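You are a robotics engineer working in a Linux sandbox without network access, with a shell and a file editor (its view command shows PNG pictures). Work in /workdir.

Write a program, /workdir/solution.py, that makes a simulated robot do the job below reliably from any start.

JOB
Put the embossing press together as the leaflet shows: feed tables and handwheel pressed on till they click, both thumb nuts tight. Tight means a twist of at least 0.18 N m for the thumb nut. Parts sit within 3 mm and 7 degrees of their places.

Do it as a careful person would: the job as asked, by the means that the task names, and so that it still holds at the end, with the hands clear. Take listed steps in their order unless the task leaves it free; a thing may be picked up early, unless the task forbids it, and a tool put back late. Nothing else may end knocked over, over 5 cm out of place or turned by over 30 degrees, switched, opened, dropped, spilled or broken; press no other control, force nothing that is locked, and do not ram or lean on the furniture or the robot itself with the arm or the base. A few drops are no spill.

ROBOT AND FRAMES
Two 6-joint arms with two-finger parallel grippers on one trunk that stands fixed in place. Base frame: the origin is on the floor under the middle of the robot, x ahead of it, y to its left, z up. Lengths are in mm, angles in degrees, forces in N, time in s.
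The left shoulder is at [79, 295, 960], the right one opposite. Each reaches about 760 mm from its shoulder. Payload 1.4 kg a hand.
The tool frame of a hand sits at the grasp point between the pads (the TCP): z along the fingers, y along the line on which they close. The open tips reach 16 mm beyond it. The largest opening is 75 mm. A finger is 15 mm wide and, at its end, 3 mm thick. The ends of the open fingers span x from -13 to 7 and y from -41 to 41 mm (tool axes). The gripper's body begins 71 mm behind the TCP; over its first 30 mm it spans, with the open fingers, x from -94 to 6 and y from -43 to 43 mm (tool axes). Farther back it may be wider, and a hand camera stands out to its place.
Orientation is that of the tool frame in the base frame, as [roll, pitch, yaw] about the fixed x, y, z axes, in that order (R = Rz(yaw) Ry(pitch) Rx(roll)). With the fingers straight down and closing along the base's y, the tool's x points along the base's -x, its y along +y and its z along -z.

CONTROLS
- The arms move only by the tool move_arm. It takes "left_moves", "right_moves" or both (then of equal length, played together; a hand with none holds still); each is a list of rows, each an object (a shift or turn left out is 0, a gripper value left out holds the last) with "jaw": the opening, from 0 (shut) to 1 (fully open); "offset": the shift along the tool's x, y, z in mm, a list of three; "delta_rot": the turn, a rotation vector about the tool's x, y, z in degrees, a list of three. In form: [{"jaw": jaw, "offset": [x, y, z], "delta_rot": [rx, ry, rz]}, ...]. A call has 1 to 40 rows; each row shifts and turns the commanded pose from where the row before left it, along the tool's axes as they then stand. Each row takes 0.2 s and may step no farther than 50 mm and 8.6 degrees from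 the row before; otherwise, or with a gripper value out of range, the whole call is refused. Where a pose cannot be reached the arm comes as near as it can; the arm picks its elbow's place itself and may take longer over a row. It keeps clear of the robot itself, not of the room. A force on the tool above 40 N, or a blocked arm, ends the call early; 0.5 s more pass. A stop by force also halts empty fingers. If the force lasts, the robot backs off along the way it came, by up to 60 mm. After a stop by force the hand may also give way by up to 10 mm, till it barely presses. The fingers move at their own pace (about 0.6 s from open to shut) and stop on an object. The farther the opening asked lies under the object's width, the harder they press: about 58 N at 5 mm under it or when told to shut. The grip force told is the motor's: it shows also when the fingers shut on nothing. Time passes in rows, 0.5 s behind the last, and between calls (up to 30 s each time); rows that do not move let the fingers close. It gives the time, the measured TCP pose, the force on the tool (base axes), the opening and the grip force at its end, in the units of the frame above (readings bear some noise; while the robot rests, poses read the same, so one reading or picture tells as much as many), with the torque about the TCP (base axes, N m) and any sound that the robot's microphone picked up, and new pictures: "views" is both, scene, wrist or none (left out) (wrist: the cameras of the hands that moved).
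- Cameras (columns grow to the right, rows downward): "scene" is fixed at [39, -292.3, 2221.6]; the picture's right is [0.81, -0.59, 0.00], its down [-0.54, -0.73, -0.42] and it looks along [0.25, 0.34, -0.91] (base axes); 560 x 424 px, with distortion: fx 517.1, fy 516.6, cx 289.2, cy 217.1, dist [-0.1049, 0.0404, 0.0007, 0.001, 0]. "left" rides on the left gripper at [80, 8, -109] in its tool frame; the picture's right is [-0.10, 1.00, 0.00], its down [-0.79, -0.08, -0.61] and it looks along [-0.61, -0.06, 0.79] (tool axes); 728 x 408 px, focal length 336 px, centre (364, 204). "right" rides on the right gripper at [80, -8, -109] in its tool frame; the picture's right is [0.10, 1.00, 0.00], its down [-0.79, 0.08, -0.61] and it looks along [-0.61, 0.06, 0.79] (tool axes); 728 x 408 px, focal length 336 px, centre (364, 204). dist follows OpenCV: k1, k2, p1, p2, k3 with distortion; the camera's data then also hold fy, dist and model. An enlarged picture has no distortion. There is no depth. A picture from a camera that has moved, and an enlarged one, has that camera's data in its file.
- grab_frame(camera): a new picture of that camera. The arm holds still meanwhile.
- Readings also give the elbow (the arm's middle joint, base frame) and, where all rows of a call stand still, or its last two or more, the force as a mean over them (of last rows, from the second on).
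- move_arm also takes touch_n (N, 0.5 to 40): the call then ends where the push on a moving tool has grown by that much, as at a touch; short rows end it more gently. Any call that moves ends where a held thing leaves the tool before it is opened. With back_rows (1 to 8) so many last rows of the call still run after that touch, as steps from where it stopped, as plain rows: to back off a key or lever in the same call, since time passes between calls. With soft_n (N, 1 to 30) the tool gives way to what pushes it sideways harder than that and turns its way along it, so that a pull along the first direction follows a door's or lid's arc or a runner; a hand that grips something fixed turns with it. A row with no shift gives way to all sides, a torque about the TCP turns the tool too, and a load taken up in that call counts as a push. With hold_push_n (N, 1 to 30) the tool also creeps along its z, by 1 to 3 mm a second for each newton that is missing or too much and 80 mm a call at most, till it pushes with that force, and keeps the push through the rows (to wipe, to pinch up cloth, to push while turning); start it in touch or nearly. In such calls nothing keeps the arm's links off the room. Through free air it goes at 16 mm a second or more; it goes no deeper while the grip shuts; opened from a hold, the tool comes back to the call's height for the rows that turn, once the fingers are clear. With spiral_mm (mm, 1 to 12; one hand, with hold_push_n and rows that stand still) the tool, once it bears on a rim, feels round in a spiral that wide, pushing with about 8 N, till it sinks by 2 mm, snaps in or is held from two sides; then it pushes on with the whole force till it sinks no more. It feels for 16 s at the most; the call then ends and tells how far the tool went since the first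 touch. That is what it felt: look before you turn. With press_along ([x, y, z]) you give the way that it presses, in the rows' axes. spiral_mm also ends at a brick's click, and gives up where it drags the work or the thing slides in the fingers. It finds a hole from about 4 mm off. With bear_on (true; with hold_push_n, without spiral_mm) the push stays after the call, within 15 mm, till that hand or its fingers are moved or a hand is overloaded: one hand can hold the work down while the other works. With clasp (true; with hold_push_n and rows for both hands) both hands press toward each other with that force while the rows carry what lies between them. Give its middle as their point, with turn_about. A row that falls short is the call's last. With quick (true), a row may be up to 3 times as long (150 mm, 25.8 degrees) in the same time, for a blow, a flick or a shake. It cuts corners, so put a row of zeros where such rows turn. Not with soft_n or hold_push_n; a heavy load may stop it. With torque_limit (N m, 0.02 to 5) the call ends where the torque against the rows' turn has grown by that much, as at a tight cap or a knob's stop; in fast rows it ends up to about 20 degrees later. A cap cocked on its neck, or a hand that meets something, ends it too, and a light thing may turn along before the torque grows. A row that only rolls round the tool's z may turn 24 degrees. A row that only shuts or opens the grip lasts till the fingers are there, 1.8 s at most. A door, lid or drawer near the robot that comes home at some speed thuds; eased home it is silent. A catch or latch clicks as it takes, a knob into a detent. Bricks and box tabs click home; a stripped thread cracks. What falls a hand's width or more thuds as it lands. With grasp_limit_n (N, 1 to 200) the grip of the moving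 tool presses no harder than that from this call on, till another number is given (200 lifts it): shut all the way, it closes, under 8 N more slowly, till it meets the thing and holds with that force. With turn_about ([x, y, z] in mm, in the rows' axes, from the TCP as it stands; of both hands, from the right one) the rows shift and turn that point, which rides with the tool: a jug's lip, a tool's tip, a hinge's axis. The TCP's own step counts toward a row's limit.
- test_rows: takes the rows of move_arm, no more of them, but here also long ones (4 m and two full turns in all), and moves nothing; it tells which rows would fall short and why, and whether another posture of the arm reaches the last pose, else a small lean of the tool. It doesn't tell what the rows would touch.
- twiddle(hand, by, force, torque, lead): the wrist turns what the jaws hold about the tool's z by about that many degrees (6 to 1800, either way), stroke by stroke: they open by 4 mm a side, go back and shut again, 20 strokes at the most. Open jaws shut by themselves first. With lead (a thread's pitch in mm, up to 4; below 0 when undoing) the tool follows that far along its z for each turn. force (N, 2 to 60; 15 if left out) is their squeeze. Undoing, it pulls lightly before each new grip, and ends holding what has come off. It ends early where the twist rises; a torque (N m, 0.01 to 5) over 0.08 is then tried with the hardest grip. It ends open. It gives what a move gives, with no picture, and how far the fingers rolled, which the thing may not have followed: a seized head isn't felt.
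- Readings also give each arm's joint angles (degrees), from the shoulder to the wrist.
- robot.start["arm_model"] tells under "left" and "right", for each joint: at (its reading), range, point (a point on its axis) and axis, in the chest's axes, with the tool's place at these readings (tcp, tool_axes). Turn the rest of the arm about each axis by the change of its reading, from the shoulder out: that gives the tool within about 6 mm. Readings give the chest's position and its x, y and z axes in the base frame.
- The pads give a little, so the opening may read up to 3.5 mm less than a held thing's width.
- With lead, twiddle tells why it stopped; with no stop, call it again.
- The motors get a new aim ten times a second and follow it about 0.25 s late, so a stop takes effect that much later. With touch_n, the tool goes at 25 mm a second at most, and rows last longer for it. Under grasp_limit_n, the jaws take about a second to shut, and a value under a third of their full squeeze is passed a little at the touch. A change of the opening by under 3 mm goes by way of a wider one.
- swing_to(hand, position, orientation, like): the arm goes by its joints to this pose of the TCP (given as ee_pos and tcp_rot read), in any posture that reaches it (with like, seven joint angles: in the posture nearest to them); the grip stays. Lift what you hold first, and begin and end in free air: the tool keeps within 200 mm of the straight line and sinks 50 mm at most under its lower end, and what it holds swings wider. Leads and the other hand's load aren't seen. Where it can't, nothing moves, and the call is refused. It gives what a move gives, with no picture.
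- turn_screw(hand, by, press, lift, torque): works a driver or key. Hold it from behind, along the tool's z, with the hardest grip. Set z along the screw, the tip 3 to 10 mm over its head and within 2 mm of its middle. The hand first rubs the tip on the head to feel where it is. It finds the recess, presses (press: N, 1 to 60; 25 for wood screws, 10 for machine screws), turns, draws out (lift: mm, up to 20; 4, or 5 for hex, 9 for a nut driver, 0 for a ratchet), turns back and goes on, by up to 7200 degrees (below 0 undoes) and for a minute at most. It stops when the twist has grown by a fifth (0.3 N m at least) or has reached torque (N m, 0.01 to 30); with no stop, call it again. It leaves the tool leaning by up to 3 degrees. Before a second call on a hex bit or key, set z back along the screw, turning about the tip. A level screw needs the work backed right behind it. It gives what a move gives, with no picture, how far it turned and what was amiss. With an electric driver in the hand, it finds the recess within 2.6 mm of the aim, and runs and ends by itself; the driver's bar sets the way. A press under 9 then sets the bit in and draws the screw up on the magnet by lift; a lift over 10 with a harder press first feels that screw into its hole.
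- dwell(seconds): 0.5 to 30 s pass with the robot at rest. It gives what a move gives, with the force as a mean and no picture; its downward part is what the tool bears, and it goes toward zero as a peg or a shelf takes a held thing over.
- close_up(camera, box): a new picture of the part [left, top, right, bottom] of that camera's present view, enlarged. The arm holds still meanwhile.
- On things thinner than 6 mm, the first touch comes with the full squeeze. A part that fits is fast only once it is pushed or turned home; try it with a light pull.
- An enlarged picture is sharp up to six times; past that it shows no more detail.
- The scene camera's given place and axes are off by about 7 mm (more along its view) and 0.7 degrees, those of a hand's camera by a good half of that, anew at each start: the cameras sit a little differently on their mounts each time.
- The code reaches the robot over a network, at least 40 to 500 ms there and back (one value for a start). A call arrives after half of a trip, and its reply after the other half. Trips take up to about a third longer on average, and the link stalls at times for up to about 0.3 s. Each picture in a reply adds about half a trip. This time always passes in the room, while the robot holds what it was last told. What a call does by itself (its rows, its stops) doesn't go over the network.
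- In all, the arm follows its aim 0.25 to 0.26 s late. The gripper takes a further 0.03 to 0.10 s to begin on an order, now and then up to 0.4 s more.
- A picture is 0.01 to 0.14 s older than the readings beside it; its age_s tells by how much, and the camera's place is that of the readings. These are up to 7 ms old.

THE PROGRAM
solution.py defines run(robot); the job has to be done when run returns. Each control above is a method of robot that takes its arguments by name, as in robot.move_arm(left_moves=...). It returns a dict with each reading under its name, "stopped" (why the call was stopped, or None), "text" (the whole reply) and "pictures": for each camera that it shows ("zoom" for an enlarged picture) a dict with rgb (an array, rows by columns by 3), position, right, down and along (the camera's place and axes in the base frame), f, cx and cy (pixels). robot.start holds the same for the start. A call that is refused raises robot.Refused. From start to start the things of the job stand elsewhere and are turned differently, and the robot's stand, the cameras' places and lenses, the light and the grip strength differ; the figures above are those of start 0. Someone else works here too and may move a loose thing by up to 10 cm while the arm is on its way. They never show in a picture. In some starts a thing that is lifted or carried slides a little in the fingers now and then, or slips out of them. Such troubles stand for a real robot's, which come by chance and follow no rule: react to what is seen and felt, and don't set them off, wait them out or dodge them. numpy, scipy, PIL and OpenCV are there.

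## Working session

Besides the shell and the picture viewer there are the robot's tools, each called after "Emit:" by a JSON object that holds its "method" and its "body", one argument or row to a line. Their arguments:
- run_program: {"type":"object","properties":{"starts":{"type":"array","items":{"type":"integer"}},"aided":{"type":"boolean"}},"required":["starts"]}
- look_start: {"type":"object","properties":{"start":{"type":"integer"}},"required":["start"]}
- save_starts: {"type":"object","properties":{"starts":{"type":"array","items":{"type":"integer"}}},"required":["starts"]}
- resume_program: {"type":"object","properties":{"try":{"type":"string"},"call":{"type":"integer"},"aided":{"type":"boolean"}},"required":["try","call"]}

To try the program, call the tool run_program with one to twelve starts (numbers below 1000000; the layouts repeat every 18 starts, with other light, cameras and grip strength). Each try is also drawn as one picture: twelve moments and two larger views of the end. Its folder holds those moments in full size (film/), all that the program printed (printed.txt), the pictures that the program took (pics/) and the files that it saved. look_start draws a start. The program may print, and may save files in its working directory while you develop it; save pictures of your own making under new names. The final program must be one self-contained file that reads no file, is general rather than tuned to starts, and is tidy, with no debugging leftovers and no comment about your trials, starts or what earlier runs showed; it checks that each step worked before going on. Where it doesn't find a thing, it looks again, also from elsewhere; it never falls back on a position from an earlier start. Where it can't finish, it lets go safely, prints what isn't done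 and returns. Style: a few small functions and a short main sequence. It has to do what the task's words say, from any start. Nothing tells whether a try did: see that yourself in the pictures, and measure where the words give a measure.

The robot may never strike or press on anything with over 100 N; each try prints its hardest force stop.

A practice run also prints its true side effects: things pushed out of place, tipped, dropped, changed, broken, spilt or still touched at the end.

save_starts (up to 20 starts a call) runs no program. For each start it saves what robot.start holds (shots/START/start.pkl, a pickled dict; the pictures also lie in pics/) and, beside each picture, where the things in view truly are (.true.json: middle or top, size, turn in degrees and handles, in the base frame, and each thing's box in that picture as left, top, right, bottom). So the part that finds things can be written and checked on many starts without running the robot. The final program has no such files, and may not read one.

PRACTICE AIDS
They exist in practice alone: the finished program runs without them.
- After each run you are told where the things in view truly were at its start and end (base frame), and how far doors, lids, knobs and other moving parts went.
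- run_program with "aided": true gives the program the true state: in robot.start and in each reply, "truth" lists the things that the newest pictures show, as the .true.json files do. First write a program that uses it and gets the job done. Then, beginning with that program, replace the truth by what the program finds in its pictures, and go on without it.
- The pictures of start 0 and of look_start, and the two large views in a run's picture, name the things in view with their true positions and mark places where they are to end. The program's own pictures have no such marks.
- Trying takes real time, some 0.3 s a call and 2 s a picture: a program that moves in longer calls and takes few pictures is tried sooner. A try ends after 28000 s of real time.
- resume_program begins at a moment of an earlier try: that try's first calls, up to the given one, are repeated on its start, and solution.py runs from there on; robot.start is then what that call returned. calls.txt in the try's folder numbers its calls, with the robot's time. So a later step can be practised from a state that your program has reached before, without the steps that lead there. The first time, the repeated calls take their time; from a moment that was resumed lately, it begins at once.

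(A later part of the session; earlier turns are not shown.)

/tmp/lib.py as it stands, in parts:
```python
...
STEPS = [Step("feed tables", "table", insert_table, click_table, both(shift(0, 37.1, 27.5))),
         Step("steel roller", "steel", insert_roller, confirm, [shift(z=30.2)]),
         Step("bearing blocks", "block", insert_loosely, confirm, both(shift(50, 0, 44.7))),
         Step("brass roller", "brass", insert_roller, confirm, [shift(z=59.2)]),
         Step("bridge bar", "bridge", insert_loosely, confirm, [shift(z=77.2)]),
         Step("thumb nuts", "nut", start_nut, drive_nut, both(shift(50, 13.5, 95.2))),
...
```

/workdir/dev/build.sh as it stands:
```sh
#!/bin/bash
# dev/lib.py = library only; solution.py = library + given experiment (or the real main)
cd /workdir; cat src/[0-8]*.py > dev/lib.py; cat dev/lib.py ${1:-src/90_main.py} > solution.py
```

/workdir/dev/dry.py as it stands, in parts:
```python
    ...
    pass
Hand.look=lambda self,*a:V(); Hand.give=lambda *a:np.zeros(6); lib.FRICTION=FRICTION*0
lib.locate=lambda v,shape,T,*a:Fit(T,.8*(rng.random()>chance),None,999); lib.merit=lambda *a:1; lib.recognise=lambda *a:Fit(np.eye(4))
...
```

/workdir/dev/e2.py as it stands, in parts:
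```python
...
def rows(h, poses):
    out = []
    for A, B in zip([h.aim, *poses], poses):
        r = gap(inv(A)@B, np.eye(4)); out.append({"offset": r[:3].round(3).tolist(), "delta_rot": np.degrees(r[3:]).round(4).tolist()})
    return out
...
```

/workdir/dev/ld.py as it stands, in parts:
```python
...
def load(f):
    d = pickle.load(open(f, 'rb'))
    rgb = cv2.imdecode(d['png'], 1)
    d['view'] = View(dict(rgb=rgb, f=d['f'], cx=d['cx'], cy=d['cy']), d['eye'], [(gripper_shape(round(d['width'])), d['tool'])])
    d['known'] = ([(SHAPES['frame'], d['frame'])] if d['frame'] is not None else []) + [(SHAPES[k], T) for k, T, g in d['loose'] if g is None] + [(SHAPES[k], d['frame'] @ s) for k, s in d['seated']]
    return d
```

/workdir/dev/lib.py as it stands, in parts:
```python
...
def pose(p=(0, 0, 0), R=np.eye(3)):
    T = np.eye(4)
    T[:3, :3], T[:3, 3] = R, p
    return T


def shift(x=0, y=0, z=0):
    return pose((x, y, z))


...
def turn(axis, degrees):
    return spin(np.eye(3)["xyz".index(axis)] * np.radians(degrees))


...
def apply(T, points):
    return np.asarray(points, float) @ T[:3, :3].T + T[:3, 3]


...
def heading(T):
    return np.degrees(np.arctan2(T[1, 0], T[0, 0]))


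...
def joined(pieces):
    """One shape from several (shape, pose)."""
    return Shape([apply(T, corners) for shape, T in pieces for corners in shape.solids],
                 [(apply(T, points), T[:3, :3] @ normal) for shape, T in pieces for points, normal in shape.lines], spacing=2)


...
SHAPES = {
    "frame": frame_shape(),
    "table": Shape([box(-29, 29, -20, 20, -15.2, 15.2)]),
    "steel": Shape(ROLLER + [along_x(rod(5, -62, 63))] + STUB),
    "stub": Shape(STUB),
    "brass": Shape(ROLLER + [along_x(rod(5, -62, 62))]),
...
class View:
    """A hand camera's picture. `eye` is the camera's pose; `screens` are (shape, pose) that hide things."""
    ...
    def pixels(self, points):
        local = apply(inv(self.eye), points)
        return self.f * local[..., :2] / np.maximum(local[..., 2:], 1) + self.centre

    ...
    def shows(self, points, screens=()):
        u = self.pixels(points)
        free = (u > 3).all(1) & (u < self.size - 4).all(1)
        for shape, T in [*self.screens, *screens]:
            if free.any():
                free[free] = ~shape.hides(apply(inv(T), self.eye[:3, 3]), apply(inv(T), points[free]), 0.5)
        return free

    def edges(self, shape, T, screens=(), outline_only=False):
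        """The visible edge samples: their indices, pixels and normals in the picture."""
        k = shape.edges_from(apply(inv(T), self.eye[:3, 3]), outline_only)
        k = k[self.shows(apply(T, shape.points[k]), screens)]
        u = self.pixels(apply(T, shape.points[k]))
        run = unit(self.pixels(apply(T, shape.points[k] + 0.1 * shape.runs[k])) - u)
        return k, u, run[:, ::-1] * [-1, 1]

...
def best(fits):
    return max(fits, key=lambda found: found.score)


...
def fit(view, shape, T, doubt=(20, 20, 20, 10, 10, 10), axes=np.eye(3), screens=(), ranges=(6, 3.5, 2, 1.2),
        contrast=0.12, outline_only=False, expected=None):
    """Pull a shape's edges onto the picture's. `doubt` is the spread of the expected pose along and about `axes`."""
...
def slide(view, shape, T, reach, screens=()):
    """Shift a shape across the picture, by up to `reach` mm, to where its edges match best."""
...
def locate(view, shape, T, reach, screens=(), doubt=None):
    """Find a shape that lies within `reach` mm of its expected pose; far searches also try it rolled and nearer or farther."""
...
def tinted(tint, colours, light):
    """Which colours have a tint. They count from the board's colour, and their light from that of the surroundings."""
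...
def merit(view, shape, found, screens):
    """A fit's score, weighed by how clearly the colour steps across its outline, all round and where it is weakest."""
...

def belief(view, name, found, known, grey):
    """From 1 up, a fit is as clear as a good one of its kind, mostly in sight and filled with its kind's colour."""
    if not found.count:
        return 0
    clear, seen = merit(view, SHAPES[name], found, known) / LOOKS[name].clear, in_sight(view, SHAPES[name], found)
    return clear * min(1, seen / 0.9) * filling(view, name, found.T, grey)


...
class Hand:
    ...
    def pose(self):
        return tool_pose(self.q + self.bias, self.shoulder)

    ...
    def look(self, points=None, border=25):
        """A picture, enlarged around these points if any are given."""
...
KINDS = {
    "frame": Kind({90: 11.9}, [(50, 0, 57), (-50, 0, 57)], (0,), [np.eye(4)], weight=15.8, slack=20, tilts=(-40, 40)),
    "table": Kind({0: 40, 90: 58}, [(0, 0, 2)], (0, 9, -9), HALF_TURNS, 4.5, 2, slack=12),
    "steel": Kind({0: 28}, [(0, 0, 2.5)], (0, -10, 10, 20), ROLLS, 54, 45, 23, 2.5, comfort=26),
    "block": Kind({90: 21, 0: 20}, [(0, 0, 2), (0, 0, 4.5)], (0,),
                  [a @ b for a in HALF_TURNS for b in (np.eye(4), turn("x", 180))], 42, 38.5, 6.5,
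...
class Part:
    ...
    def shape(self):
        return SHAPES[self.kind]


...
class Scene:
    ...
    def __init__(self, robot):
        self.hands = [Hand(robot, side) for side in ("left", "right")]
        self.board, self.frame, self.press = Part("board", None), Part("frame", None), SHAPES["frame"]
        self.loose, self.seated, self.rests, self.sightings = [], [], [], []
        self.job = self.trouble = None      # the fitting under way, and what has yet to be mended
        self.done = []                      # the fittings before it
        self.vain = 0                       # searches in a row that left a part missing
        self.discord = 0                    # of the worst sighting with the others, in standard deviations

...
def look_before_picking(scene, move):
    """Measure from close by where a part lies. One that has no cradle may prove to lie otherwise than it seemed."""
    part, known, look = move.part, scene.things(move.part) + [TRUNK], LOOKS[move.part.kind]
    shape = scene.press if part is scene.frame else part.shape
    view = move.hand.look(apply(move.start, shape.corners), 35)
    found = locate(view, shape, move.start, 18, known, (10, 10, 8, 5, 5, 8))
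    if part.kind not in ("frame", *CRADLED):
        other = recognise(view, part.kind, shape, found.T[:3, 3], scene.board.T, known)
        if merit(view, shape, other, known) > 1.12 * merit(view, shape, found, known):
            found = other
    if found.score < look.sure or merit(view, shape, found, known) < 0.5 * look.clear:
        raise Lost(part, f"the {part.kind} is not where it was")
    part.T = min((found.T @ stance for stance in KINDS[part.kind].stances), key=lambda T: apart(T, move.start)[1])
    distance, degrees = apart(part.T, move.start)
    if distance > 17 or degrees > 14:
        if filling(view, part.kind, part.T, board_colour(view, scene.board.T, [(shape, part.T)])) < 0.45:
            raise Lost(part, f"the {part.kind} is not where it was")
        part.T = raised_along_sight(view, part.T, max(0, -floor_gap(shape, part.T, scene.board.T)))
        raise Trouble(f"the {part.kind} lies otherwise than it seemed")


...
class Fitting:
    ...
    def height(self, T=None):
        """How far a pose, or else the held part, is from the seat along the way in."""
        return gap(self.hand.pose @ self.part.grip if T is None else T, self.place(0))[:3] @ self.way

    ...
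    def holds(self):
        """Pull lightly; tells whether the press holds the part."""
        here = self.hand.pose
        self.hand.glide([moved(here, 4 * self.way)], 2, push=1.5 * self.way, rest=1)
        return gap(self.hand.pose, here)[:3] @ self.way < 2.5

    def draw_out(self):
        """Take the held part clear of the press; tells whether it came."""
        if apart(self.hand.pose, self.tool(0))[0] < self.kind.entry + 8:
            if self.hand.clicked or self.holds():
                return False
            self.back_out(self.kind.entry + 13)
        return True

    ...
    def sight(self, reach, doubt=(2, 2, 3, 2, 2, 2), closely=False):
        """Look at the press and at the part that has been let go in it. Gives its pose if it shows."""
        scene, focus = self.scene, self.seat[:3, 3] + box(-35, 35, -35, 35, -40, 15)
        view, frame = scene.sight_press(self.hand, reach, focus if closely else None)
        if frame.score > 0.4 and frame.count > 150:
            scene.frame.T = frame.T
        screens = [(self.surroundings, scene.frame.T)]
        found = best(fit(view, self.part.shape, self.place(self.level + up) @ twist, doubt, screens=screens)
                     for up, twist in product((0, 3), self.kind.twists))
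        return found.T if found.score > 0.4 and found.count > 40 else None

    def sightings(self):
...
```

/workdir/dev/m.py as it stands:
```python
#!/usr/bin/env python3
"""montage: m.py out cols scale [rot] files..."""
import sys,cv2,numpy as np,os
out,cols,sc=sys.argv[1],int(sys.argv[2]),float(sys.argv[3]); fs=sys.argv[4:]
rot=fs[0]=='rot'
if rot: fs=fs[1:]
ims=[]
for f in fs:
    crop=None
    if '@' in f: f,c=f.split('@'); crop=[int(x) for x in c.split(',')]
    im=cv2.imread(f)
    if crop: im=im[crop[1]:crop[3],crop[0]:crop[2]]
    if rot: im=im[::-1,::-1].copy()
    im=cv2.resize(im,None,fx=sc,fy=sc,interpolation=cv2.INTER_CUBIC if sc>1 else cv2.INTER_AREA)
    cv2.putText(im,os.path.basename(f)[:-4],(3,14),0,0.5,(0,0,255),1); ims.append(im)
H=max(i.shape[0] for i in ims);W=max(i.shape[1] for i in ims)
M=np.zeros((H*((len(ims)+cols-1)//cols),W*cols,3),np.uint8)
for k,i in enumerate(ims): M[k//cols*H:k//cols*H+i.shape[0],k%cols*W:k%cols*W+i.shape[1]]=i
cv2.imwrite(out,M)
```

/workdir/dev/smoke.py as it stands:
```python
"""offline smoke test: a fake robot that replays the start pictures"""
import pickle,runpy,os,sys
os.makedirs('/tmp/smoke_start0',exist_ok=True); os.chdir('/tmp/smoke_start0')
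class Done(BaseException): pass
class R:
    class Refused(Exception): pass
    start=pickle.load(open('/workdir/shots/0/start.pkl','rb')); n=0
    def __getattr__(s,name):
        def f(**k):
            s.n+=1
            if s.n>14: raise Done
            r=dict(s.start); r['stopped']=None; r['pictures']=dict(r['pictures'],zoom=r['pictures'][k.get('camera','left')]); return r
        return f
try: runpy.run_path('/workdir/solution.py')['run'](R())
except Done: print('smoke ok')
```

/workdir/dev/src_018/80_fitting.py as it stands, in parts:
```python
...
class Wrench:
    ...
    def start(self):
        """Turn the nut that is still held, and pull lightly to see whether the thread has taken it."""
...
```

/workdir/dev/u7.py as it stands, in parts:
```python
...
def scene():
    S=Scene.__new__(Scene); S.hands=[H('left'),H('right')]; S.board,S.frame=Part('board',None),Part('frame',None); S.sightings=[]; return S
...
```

View /tmp/a.png

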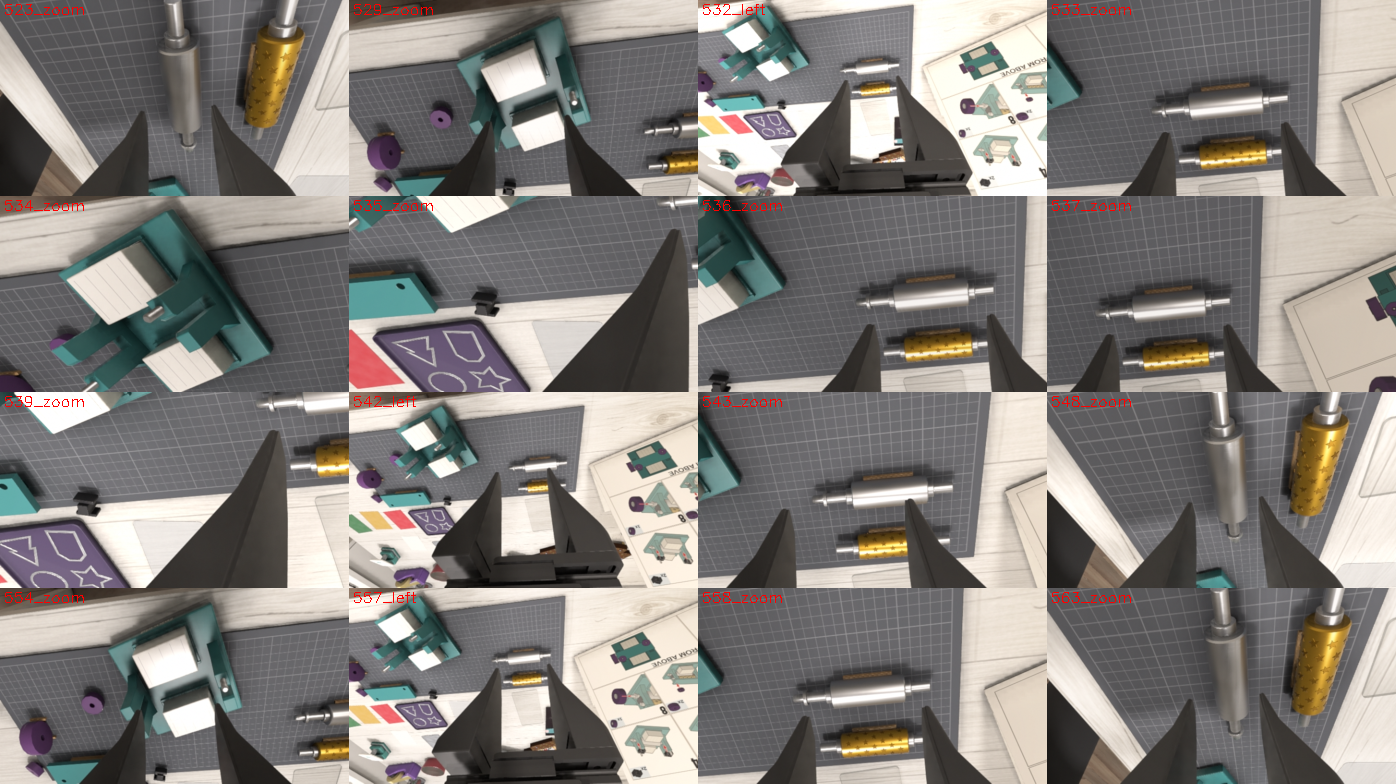

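View /workdir/runs/029_start322/film.png

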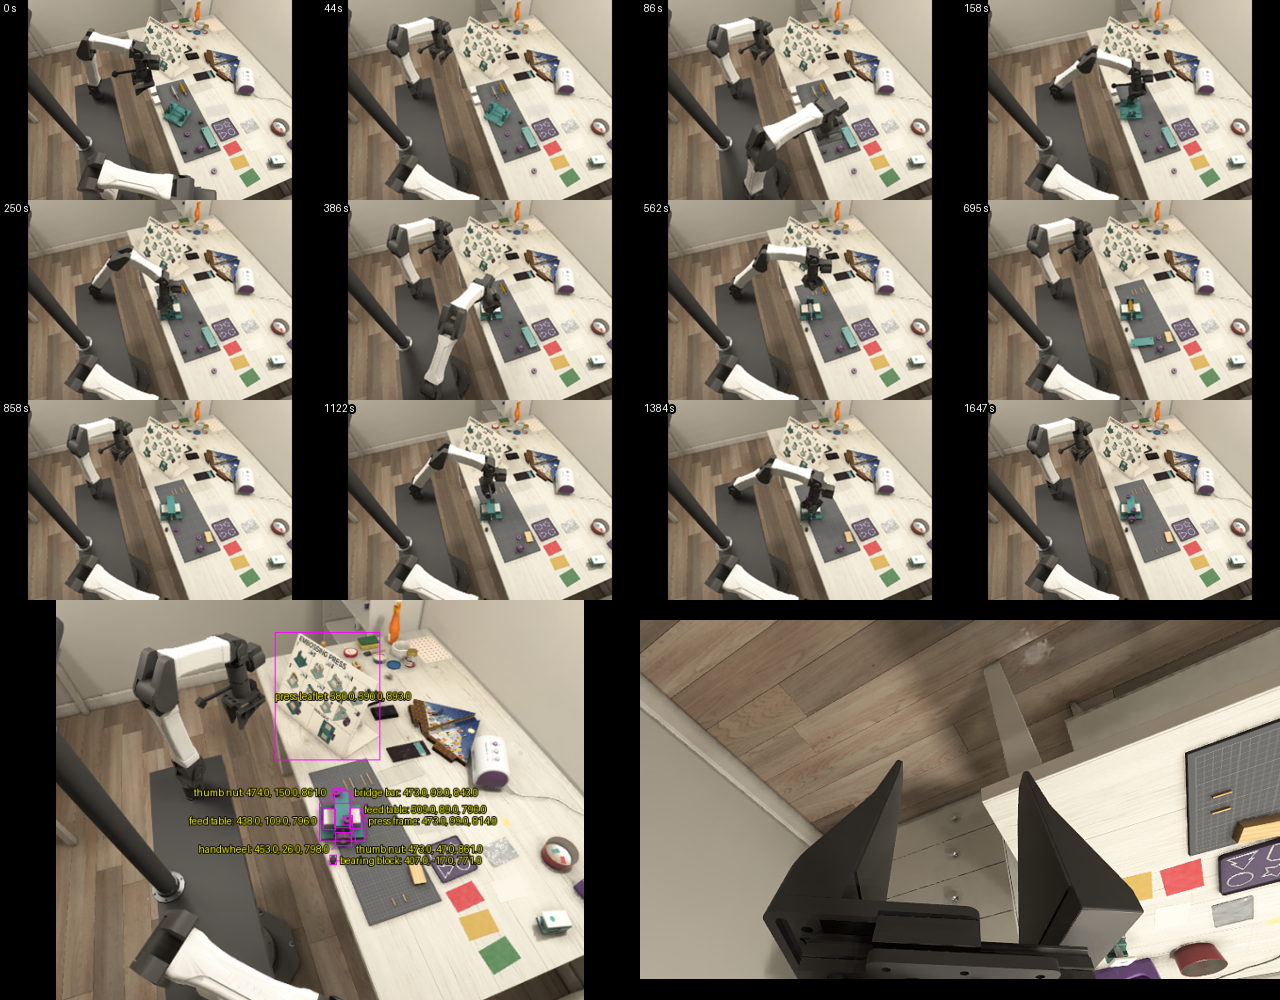

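```bash
cd /workdir; P=runs/029_start322/pics; python3 dev/m.py /tmp/a.png 5 0.42 $(for n in 254 259 263 267 275 279 287 297 298 304 310 316 320 323 326 332 354 362 366 370 374 382 392 397 402 409 411 415 419 422; do echo $P/${n}_zoom.png; done); sed -n '/^def fit(/,$p' src/20_vision.py; sed -n '/^class View/,/^def /p' src/20_vision.py; cat runs/029_start324/pics/563_zoom.json | head -c 900
```

```text
def fit(view, shape, T, doubt=(20, 20, 20, 10, 10, 10), axes=np.eye(3), screens=(), ranges=(6, 3.5, 2, 1.2),
        contrast=0.12, outline_only=False, expected=None):
    """Pull a shape's edges onto the picture's. `doubt` is the spread of the expected pose along and about `axes`."""
    expected = T if expected is None else expected
    both = np.kron(np.eye(2), axes)
    prior = both @ np.diag(12 / np.r_[doubt[:3], np.radians(doubt[3:])] ** 2) @ both.T
    R, eye = view.eye[:3, :3], view.eye[:3, 3]
    for spread in ranges:
        k, start, normals = view.edges(shape, T, screens, outline_only)
        if len(k) < 12:
            return Fit(T)
        at, strength = view.steps(start, normals, int(2.5 * spread) + 1)
        strength = strength ** 2 / (strength ** 2 + contrast ** 2)
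        for _ in range(5):
            points = apply(T, shape.points[k])
            off = at - ((view.pixels(points) - start) * normals).sum(1)[:, None]
            pull = strength * np.exp(-0.5 * (off / spread) ** 2)
            chosen = np.arange(len(k)), pull.argmax(1)
            local = (points - eye) @ R
            rate = (np.c_[normals, -(normals * local[:, :2]).sum(1) / local[:, 2]] * view.f / local[:, 2:]) @ R.T
            J = np.c_[rate, np.cross(points - T[:3, 3], rate)]
            weighted = J.T * pull[chosen] / spread ** 2
            T = nudge(T, np.linalg.solve(weighted @ J + prior, weighted @ off[chosen] + prior @ gap(expected, T)))
    return Fit(T, pull[chosen].mean(), weighted @ J, len(k))


def edge_maps(view, bins=8):
    """For each direction of a normal, how much of an edge lies near each pixel."""
    if "edges" not in view.cache:
        gx, gy = (cv2.Sobel(view.image, -1, k, 1 - k) / 4 for k in (1, 0))
        maps = []
        for a in np.arange(bins) * np.pi / bins:
            across, along = (np.linalg.norm(gx * np.cos(b) + gy * np.sin(b), axis=2) for b in (a, a + np.pi / 2))
            m = np.maximum(across - 1.5 * along, 0).astype(np.float32) ** 2
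            maps.append(cv2.GaussianBlur(cv2.dilate(m / (m + 0.15 ** 2), np.ones((3, 3))), (0, 0), 1.5))
        view.cache["edges"] = np.pad(maps, ((0, 0), (PAD, PAD), (PAD, PAD)))
    return view.cache["edges"]


def slide(view, shape, T, reach, screens=()):
    """Shift a shape across the picture, by up to `reach` mm, to where its edges match best."""
    eye, centre = view.eye[:3, 3], apply(T, shape.middle)
    maps, reach = edge_maps(view), min(int(reach * view.f / np.linalg.norm(centre - eye)), PAD)
    _, u, normals = view.edges(shape, T, screens)
    every = len(u) // 250 + 1
    votes = np.zeros((2 * reach + 1,) * 2, np.float32)
    for (x, y), b in zip(u[::every].round().astype(int) + PAD, direction(normals[::every], len(maps))):
        votes += maps[b, y - reach:y + reach + 1, x - reach:x + reach + 1]
    y, x = np.unravel_index(votes.argmax(), votes.shape)
    swing = spin(np.cross(unit(centre - eye), view.ray(view.pixels(centre) + [x - reach, y - reach])))
    return Fit(pose(eye) @ swing @ pose(-eye) @ T, votes.max() / max(len(u[::every]), 12))


def refit(view, shape, T):
    """Fit a shape again from nearer, farther and tipped, lest it has caught on the wrong edges."""
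    ray, right = unit(T[:3, 3] - view.eye[:3, 3]), view.eye[:3, 0]
    starts = [nudge(T, np.r_[ray * depth, right * np.radians(tip)]) for depth, tip in product((0, -12, 12), (0, -4, 4))]
    return best(fit(view, shape, slide(view, shape, start, 10).T, (12, 12, 12, 5, 5, 5)) for start in starts)


def locate(view, shape, T, reach, screens=(), doubt=None):
    """Find a shape that lies within `reach` mm of its expected pose; far searches also try it rolled and nearer or farther."""
    doubt = doubt or ((6, 6, 6, 2.5, 2.5, 3) if reach > 8 else (6, 6, 6, 1.2, 1.2, 2))
    ray = unit(apply(T, shape.middle) - view.eye[:3, 3])
    tries = product((0, -5, 5), (0, -4, 4)) if reach > 8 else [(0, 0)]
    slid = [slide(view, shape, nudge(T, np.r_[ray * depth, ray * np.radians(roll)]), reach, screens) for depth, roll in tries]
    return best(fit(view, shape, start.T, doubt, screens=screens) for start in sorted(slid, key=lambda found: -found.score)[:3])
class View:
    """A hand camera's picture. `eye` is the camera's pose; `screens` are (shape, pose) that hide things."""

    def __init__(self, picture, eye, screens=()):
        self.rgb, self.f, self.eye, self.screens = picture["rgb"], picture["f"], eye, list(screens)
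        self.centre = np.array([picture["cx"], picture["cy"]]) - 0.5
        self.size = np.array(self.rgb.shape[1::-1])
        self.image = np.log(cv2.GaussianBlur(self.rgb.astype(np.float32), (0, 0), 0.7) + 25)
        self.cache = {}

    def pixels(self, points):
        local = apply(inv(self.eye), points)
        return self.f * local[..., :2] / np.maximum(local[..., 2:], 1) + self.centre

    def ray(self, pixel):
        return unit(self.eye[:3, :3] @ np.r_[(pixel - self.centre) / self.f, 1])

    def shows(self, points, screens=()):
        u = self.pixels(points)
        free = (u > 3).all(1) & (u < self.size - 4).all(1)
        for shape, T in [*self.screens, *screens]:
            if free.any():
                free[free] = ~shape.hides(apply(inv(T), self.eye[:3, 3]), apply(inv(T), points[free]), 0.5)
        return free

    def edges(self, shape, T, screens=(), outline_only=False):
        """The visible edge samples: their indices, pixels and normals in the picture."""
        k = shape.edges_from(apply(inv(T), self.eye[:3, 3]), outline_only)
        k = k[self.shows(apply(T, shape.points[k]), screens)]
        u = self.pixels(apply(T, shape.points[k]))
        run = unit(self.pixels(apply(T, shape.points[k] + 0.1 * shape.runs[k])) - u)
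        return k, u, run[:, ::-1] * [-1, 1]

    def steps(self, u, normals, reach):
        """Where the colour steps along each normal, and by how much."""
        r = np.arange(-reach - 2, reach + 3)
        profile = 0
        for aside in (-1.5, 0, 1.5):
            grid = ((u + aside * normals[:, ::-1] * [1, -1])[:, None] + r[:, None] * normals[:, None]).astype(np.float32)
            profile = profile + cv2.remap(self.image, grid, None, cv2.INTER_LINEAR, borderMode=cv2.BORDER_REPLICATE) / 3
        slope = np.linalg.norm(profile[:, 2:] - profile[:, :-2], axis=2)
        a, b, c = slope[:, :-2], slope[:, 1:-1], slope[:, 2:]
        peak = (b > a) & (b >= c)
        return r[2:-2] + peak * 0.5 * (a - c) / np.minimum(a - 2 * b + c, -1e-9), peak * b


PAD = 160   # pixels round the edge maps


@dataclass
class Fit:
    T: np.ndarray
    score: float = 0.0
    weight: np.ndarray = None   # how firmly the picture fixes the pose
    count: int = 0              # of the edge samples in view


def best(fits):
{"position": [447.2, 395.7, 928.2], "right": [0.998, -0.0484, 0.0409], "down": [-0.0629, -0.6845, 0.7262], "along": [-0.0072, -0.7273, -0.6862], "f": 465.8, "cx": 375.1, "cy": 283.1, "age_s": 0.016}
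```

View /tmp/a.png

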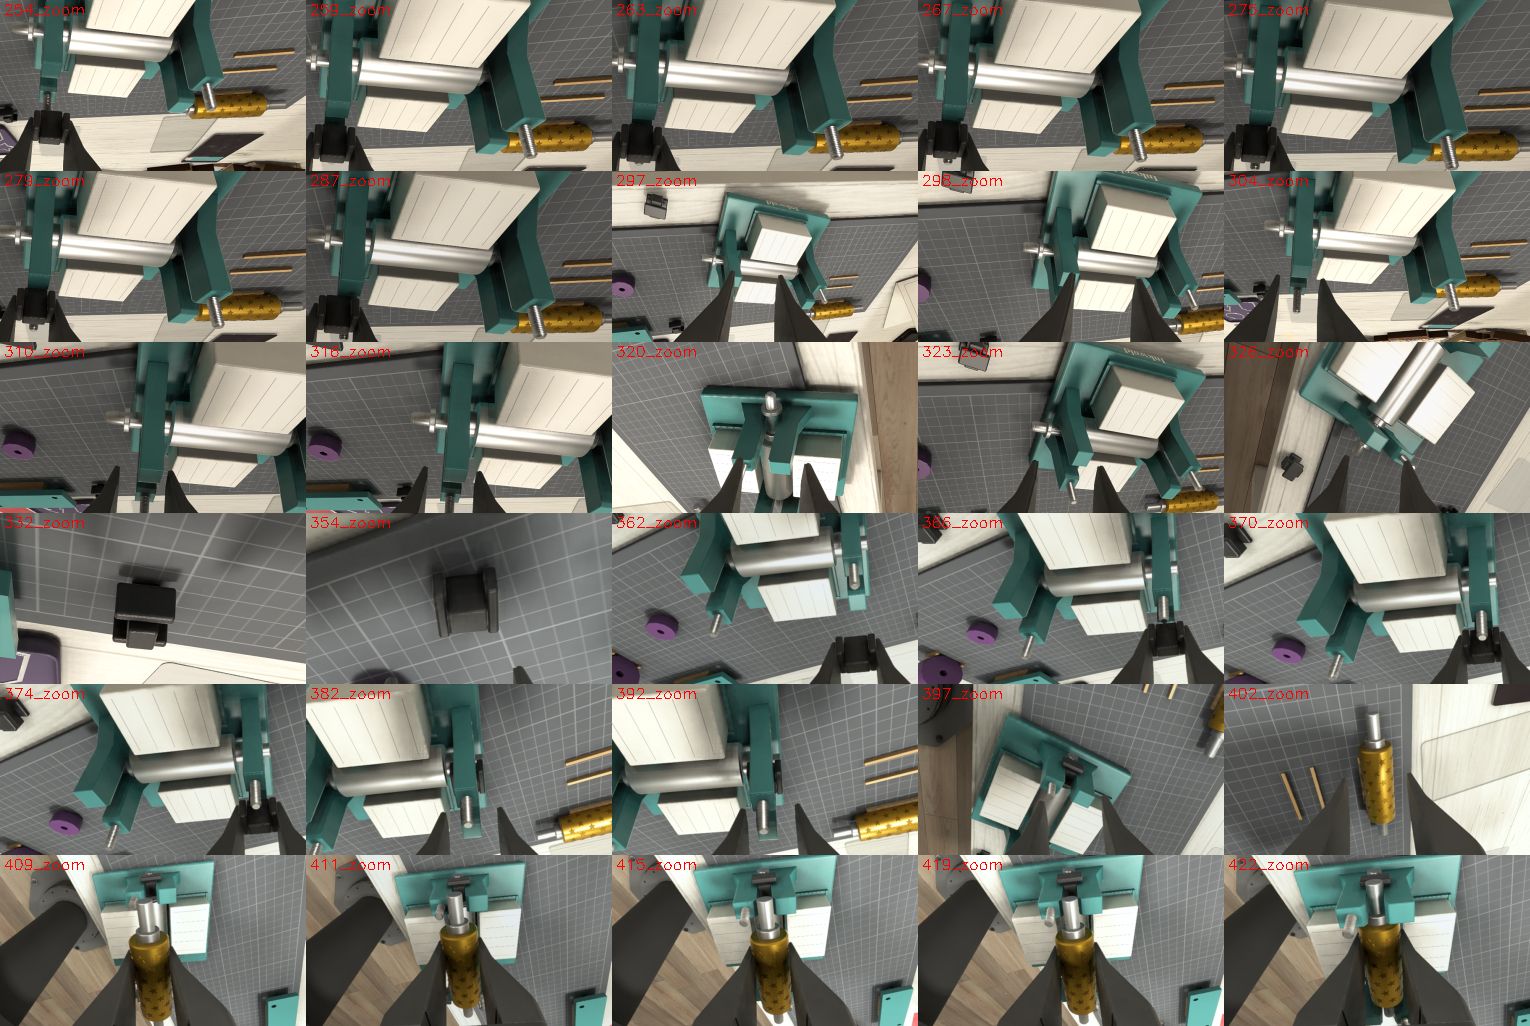

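```bash
cd /workdir/dev; cat > q1.py <<'EOF'
import sys,json,glob,numpy as np,cv2
from lib import *
def view(f):
    j=json.load(open(f[:-4]+'.json')); j['rgb']=cv2.imread(f)[:,:,::-1].copy()
    return View(j,pose(j['position'],Rotation.from_matrix(np.c_[j['right'],j['down'],j['along']]).as_matrix()))
if sys.argv[1]=='s':
    for n in (420,523,548,563,507,492,476):
        v=view(f'../runs/029_start324/pics/{n}_zoom.png'); sh=SHAPES['steel']
        T=shift(450,290,780)@turn('z',-90)
        T=slide(v,sh,T,30).T; f=locate(v,sh,T,18,[],(10,10,8,5,5,8))
        print(n,round(f.score,2),round(merit(v,sh,f,[]),2),f.count,f.T[:3,3].round(),round(heading(f.T)))
        im=v.rgb[:,:,::-1].copy()
        for u in v.edges(sh,f.T)[1]: cv2.circle(im,tuple(u.round().astype(int)),0,(0,0,255))
        cv2.imwrite(f'/tmp/s{n}.png',im)
else:
    press=joined([(SHAPES['frame'],np.eye(4)),(SHAPES['steel'],shift(z=30.2))]+[(SHAPES['table'],s) for s in STEPS[0].seats]); sh=SHAPES['block']
    for n in (298,304,310,320,323,326,362,382,392,397,409):
        v=view(f'../runs/029_start322/pics/{n}_zoom.png')
        f=locate(v,press,slide(v,press,shift(473,99,766.8)@turn('z',-106),35).T,25); out=[]
        for seat in STEPS[2].seats:
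            T=f.T@seat; P=apply(T,0.85*sh.points); P=P[v.shows(P,[(press,f.T)])]
            if len(P)<10: out.append(None); continue
            r,g,b=cv2.remap(v.image,v.pixels(P).astype(np.float32)[None],None,cv2.INTER_LINEAR)[0].T
            out.append((len(P),'teal %.2f'%np.mean(np.minimum(g,b)-r>.15),'dark %.2f'%np.mean((np.minimum(g,b)-r<.15)&(g<np.log(95)))))
        print(n,round(f.score,2),out)
EOF
(timeout 60 python3 q1.py s > /tmp/s.txt 2>&1 &  timeout 60 python3 q1.py b; wait); cat /tmp/s.txt; python3 m.py /tmp/a.png 2 0.9 /tmp/s523.png /tmp/s548.png /tmp/s563.png /tmp/s507.png
```

```text
420 0.48 0.17 324 [450. 295. 784.] -87
523 0.45 0.15 316 [450. 296. 784.] -87
548 0.46 0.15 314 [450. 295. 784.] -87
563 0.48 0.17 321 [450. 295. 784.] -87
507 0.41 0.14 333 [450. 294. 782.] -87
492 0.41 0.14 335 [450. 294. 782.] -87
476 0.42 0.13 320 [450. 296. 783.] -87
Traceback (most recent call last):
  File "/workdir/dev/q1.py", line 16, in <module>
    press=joined([(SHAPES['frame'],np.eye(4)),(SHAPES['steel'],shift(z=30.2))]+[(SHAPES['table'],s) for s in STEPS[0].seats]); sh=SHAPES['block']
                                                                                                             ^^^^^
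NameError: name 'STEPS' is not defined
```

View /tmp/a.png

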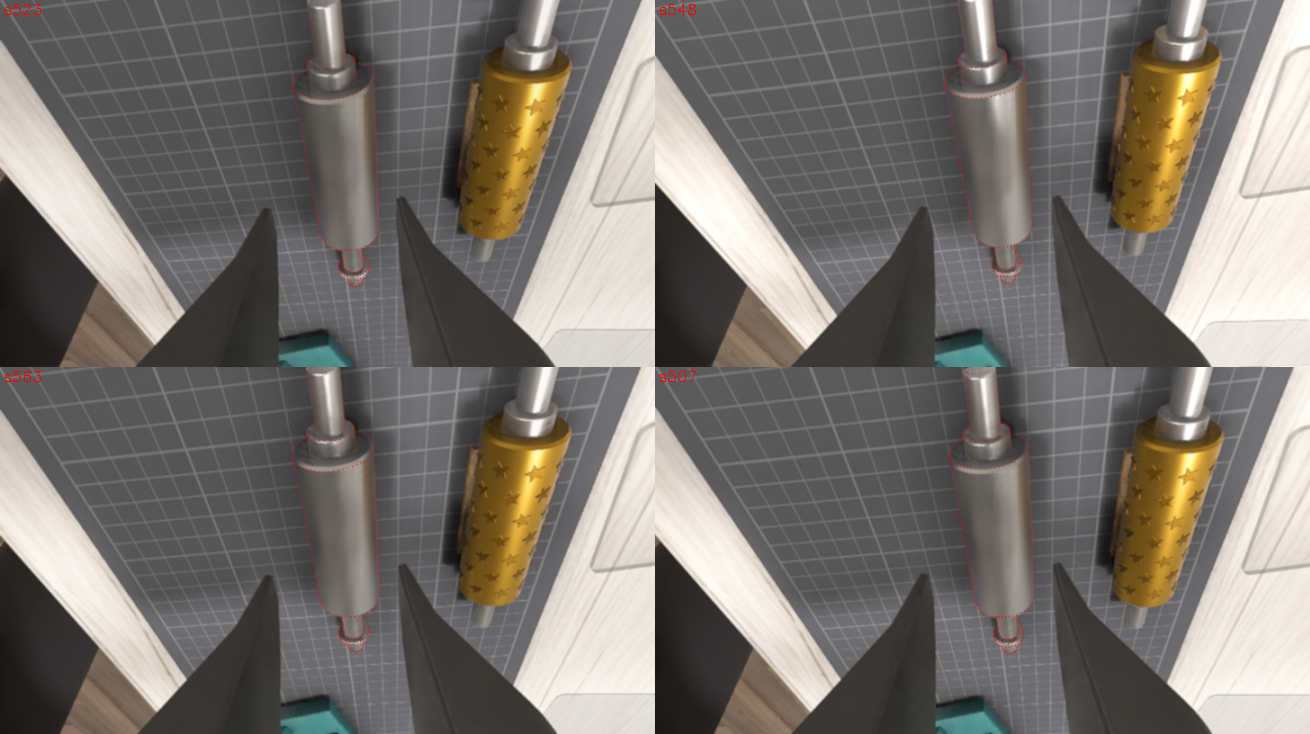

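```bash
cd /workdir; cat src/[0-9]*.py > dev/lib.py; cd dev; timeout 60 python3 q1.py b; cat > q2.py <<'EOF'
import sys,json,glob,numpy as np,cv2
from lib import *
def view(f):
    j=json.load(open(f[:-4]+'.json')); j['rgb']=cv2.imread(f)[:,:,::-1].copy()
    return View(j,pose(j['position'],Rotation.from_matrix(np.c_[j['right'],j['down'],j['along']]).as_matrix()))
press=joined([(SHAPES['frame'],np.eye(4)),(SHAPES['steel'],shift(z=30.2))]+[(SHAPES['table'],s) for s in STEPS[0].seats]); sh=SHAPES['block']
F={317:(373,15,-75),318:(397,25,-76),319:(373,-59,-61),320:(400,-38,-77),321:(456,-108,-45),323:(391,-76,-46),325:(348,-44,103),326:(472,-74,-76),327:(420,-106,-76),328:(422,-39,-75)}
for s in map(int,sys.argv[1:]):
    fs=sorted(glob.glob(f'../runs/029_start{s}/pics/*_zoom.png')); x,y,a=F[s]; rows=[]; c=0
    for f in fs:
        n=int(f.split('/')[-1][:3])
        if not 170<n<520: continue
        v=view(f); T0=shift(x,y,766.8)@turn('z',a)
        if v.shows(apply(T0,press.corners)).mean()<.3: continue
        g=slide(v,press,T0,30); fr=locate(v,press,g.T,8)
        if fr.score<.5: continue
        out=[]
        for seat in STEPS[2].seats:
            P=apply(fr.T@seat,0.85*sh.points); P=P[v.shows(P,[(press,fr.T)])]
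            if len(P)<10: out.append('--'); continue
            r,g,b=cv2.remap(v.image,v.pixels(P).astype(np.float32)[None],None,cv2.INTER_LINEAR)[0].T
            out.append('%02d'%(99*np.mean(np.minimum(g,b)-r>.21)))
        rows.append(f'{n}:'+'/'.join(out))
    print(s,' '.join(rows),flush=True)
EOF
(timeout 50 python3 q2.py 317 318 319 320 321 > /tmp/s.txt 2>&1 &  timeout 50 python3 q2.py 323 325 326 327 328; wait); cat /tmp/s.txt
```

```text
298 0.65 [(128, 'teal 0.63', 'dark 0.23'), (160, 'teal 0.49', 'dark 0.51')]
304 0.56 [(91, 'teal 0.68', 'dark 0.00'), (152, 'teal 0.48', 'dark 0.51')]
310 0.35 [(100, 'teal 0.82', 'dark 0.03'), (140, 'teal 0.36', 'dark 0.57')]
320 0.69 [(242, 'teal 0.35', 'dark 0.30'), (165, 'teal 0.16', 'dark 0.28')]
323 0.7 [(138, 'teal 0.70', 'dark 0.28'), (160, 'teal 0.38', 'dark 0.59')]
326 0.62 [(124, 'teal 0.47', 'dark 0.10'), (21, 'teal 1.00', 'dark 0.00')]
362 0.6 [(159, 'teal 0.75', 'dark 0.21'), (133, 'teal 0.00', 'dark 0.00')]
382 0.61 [(160, 'teal 0.82', 'dark 0.13'), (91, 'teal 0.00', 'dark 0.69')]
392 0.57 [(158, 'teal 0.84', 'dark 0.11'), (87, 'teal 0.00', 'dark 0.90')]
397 0.57 [(186, 'teal 0.00', 'dark 1.00'), (228, 'teal 0.00', 'dark 0.78')]
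409 0.46 [(295, 'teal 0.00', 'dark 0.95'), (285, 'teal 0.02', 'dark 0.73')]
323 240:38/41 245:45/48 248:43/49 255:46/00 262:90/00 266:56/00 280:55/00 285:65/00 289:68/00 294:68/00 302:67/00 309:01/00 314:03/01
325 265:00/29 269:00/29 273:00/40 281:00/42 285:00/-- 299:00/27
326 343:86/99 387:24/19 391:00/34 395:00/46 402:00/37 406:00/00 439:00/00 441:00/06 444:00/21 447:00/19 452:00/28 459:--/00 463:00/00
327 238:99/45 279:04/00 295:00/04 300:00/07 304:00/07 311:00/17 315:00/00 349:00/01 353:00/00 357:00/00 360:00/01 367:--/00 372:--/00
317 175:99/46 273:15/46 289:00/62 293:00/59 316:00/11 331:00/48 335:00/37 339:00/24 347:00/02 351:--/01
318 261:98/46 324:35/-- 419:26/20 433:39/18 437:49/32 439:48/09 442:54/09 450:48/11 457:74/01 461:--/00 474:10/00 489:07/-- 493:00/--
319 280:43/41 310:02/00 327:00/00 331:00/13 336:00/13 340:00/15 347:00/17 351:00/11 392:00/00
320 344:01/56 361:12/43 365:03/58 369:00/58 377:06/75 381:00/00 416:00/24 420:00/53 424:00/41 436:--/00
321 246:61/99 296:03/00 318:05/11 333:28/67 346:22/28 350:24/42 352:23/35 356:23/46 360:25/46 367:22/00 371:37/00 404:47/00 420:09/00 424:00/00 427:00/00
```

```bash
cd /workdir; cat > /tmp/ed2.py <<'EOF'
import sys; sys.path.insert(0,'/workdir/dev'); from ed import *
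sub('''            if self.hand.clicked or self.holds():
                return False''','''            if self.hand.clicked or (self.height() < self.kind.sunk and self.holds()):
                return False''')
sub('''        return found.T if found.score > 0.4 and found.count > 40 else None
''','''        empty = self.part.kind == "block" and vacant(view, self.part.shape, found.T, screens)
        return found.T if found.score > 0.4 and found.count > 40 and not empty else None
''')
sub('''def belief(view, name''','''def vacant(view, shape, T, screens):
    """Whether the frame's colour shows through where a part is taken to be."""
    points = apply(T, 0.85 * shape.points)
    u = view.pixels(points[view.shows(points, screens)]).astype(np.float32)
    return len(u) < 10 or tinted("teal", cv2.remap(view.image, u[None], None, cv2.INTER_LINEAR)[0], 0).mean() > 0.25


def belief(view, name''')
sub('''    if found.score < look.sure or merit(view, shape, found, known) < 0.5 * look.clear:
        raise Lost''','''    again = sum(np.linalg.norm(place - move.start[:3, 3]) < 25 for place in scene.faint)
    demand = 0.75 ** min(again, 3)      # a part that is found there anew each time may just show faintly from here
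    if found.score < look.sure * demand ** 0.5 or merit(view, shape, found, known) < 0.5 * look.clear * demand:
        scene.faint.append(move.start[:3, 3])
        raise Lost''')
sub('''        self.vain = 0                       # searches''','''        self.faint = []                     # the places where a part did not show just before it was to be taken
        self.vain = 0                       # searches''')
EOF
python3 /tmp/ed2.py; cat src/[0-9]*.py > dev/lib.py; cd dev; sed -i 's/^Hand.look=/lib.vacant=lambda *a:False; Hand.look=/' dry.py; grep -c "lib.vacant" dry.py
cat > q3.py <<'EOF'
import json,numpy as np,cv2
from lib import *
def view(f):
    j=json.load(open(f[:-4]+'.json')); j['rgb']=cv2.imread(f)[:,:,::-1].copy()
    return View(j,pose(j['position'],Rotation.from_matrix(np.c_[j['right'],j['down'],j['along']]).as_matrix()))
press=joined([(SHAPES['frame'],np.eye(4)),(SHAPES['steel'],shift(z=30.2))]+[(SHAPES['table'],s) for s in STEPS[0].seats]); sh=SHAPES['block']
for s,F,ns in ((322,(473,99,-106),(298,304,316,320,323,326,382,392,397)),(323,(391,-76,-46),(255,262,266,294,302,309,314)),(327,(420,-106,-76),(315,349,353)),(317,(373,15,-75),(289,293,347)),(320,(400,-38,-77),(365,369,381,416))):
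    for n in ns:
        v=view(f'../runs/029_start{s}/pics/{n}_zoom.png'); f=locate(v,press,slide(v,press,shift(*F[:2],766.8)@turn('z',F[2]),35).T,25); out=[]; sc=[(press,f.T)]
        for seat in STEPS[2].seats:
            g=best(fit(v,sh,f.T@seat@shift(z=up)@t,(2,2,3,2,2,2),screens=sc) for up,t in product((0,3),KINDS['block'].twists))
            out.append((round(float(g.score),2),g.count,'VACANT' if vacant(v,sh,g.T,sc) else 'there'))
        print(s,n,round(f.score,2),out)
print(vacant(v,sh,shift(9999),sc))
EOF
(timeout 70 python3 dry.py 12 0.01 2 > /tmp/s.txt 2>&1 & timeout 60 python3 q3.py; wait); cut -c1-250 /tmp/s.txt | tail -20; cd ..; bash dev/build.sh; python3 dev/smoke.py
```

```text
1
322 298 0.65 [(0.45, 106, 'VACANT'), (0.33, 110, 'VACANT')]
322 304 0.56 [(0.67, 142, 'VACANT'), (0.29, 104, 'there')]
322 316 0.3 [(0.5, 135, 'VACANT'), (0.23, 101, 'VACANT')]
322 320 0.69 [(0.18, 142, 'there'), (0.36, 92, 'there')]
322 323 0.7 [(0.31, 122, 'VACANT'), (0.29, 114, 'there')]
322 326 0.62 [(0.45, 119, 'VACANT'), (0.37, 43, 'VACANT')]
322 382 0.61 [(0.2, 103, 'VACANT'), (0.71, 122, 'there')]
322 392 0.57 [(0.23, 113, 'VACANT'), (0.76, 147, 'there')]
322 397 0.57 [(0.04, 105, 'there'), (0.63, 146, 'there')]
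323 255 0.66 [(0.27, 36, 'VACANT'), (0.72, 117, 'there')]
323 262 0.63 [(0.08, 13, 'VACANT'), (0.85, 93, 'there')]
323 266 0.7 [(0.41, 125, 'VACANT'), (0.76, 125, 'there')]
323 294 0.6 [(0.51, 78, 'VACANT'), (0.75, 107, 'there')]
323 302 0.61 [(0.54, 115, 'VACANT'), (0.73, 91, 'there')]
323 309 0.67 [(0.82, 163, 'there'), (0.88, 21, 'there')]
323 314 0.64 [(0.75, 130, 'there'), (0.72, 136, 'there')]
327 315 0.61 [(0.64, 145, 'there'), (0.05, 103, 'there')]
327 349 0.64 [(0.6, 132, 'there'), (0.39, 145, 'there')]
327 353 0.63 [(0.63, 131, 'there'), (0.31, 123, 'there')]
317 289 0.65 [(0.53, 181, 'there'), (0.28, 138, 'VACANT')]
317 293 0.61 [(0.43, 122, 'there'), (0.25, 121, 'VACANT')]
317 347 0.66 [(0.65, 99, 'there'), (0.86, 148, 'there')]
320 365 0.61 [(0.48, 90, 'there'), (0.25, 118, 'VACANT')]
320 369 0.6 [(0.55, 81, 'there'), (0.24, 124, 'VACANT')]
320 381 0.53 [(0.69, 144, 'there'), (0.16, 75, 'there')]
320 416 0.65 [(0.61, 136, 'there'), (0.46, 142, 'there')]
True
fra> tab tab> tab   (slip) ['descend', 'travel', 'follow']
Trouble: the left arm: the part has slipped out.
tab> tab Trouble: the left arm: force.
ste blo blo bra bri nut nut> nut Trouble: the left arm: force.
whe The press is put together.
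491 [True, True]
smoke ok
```

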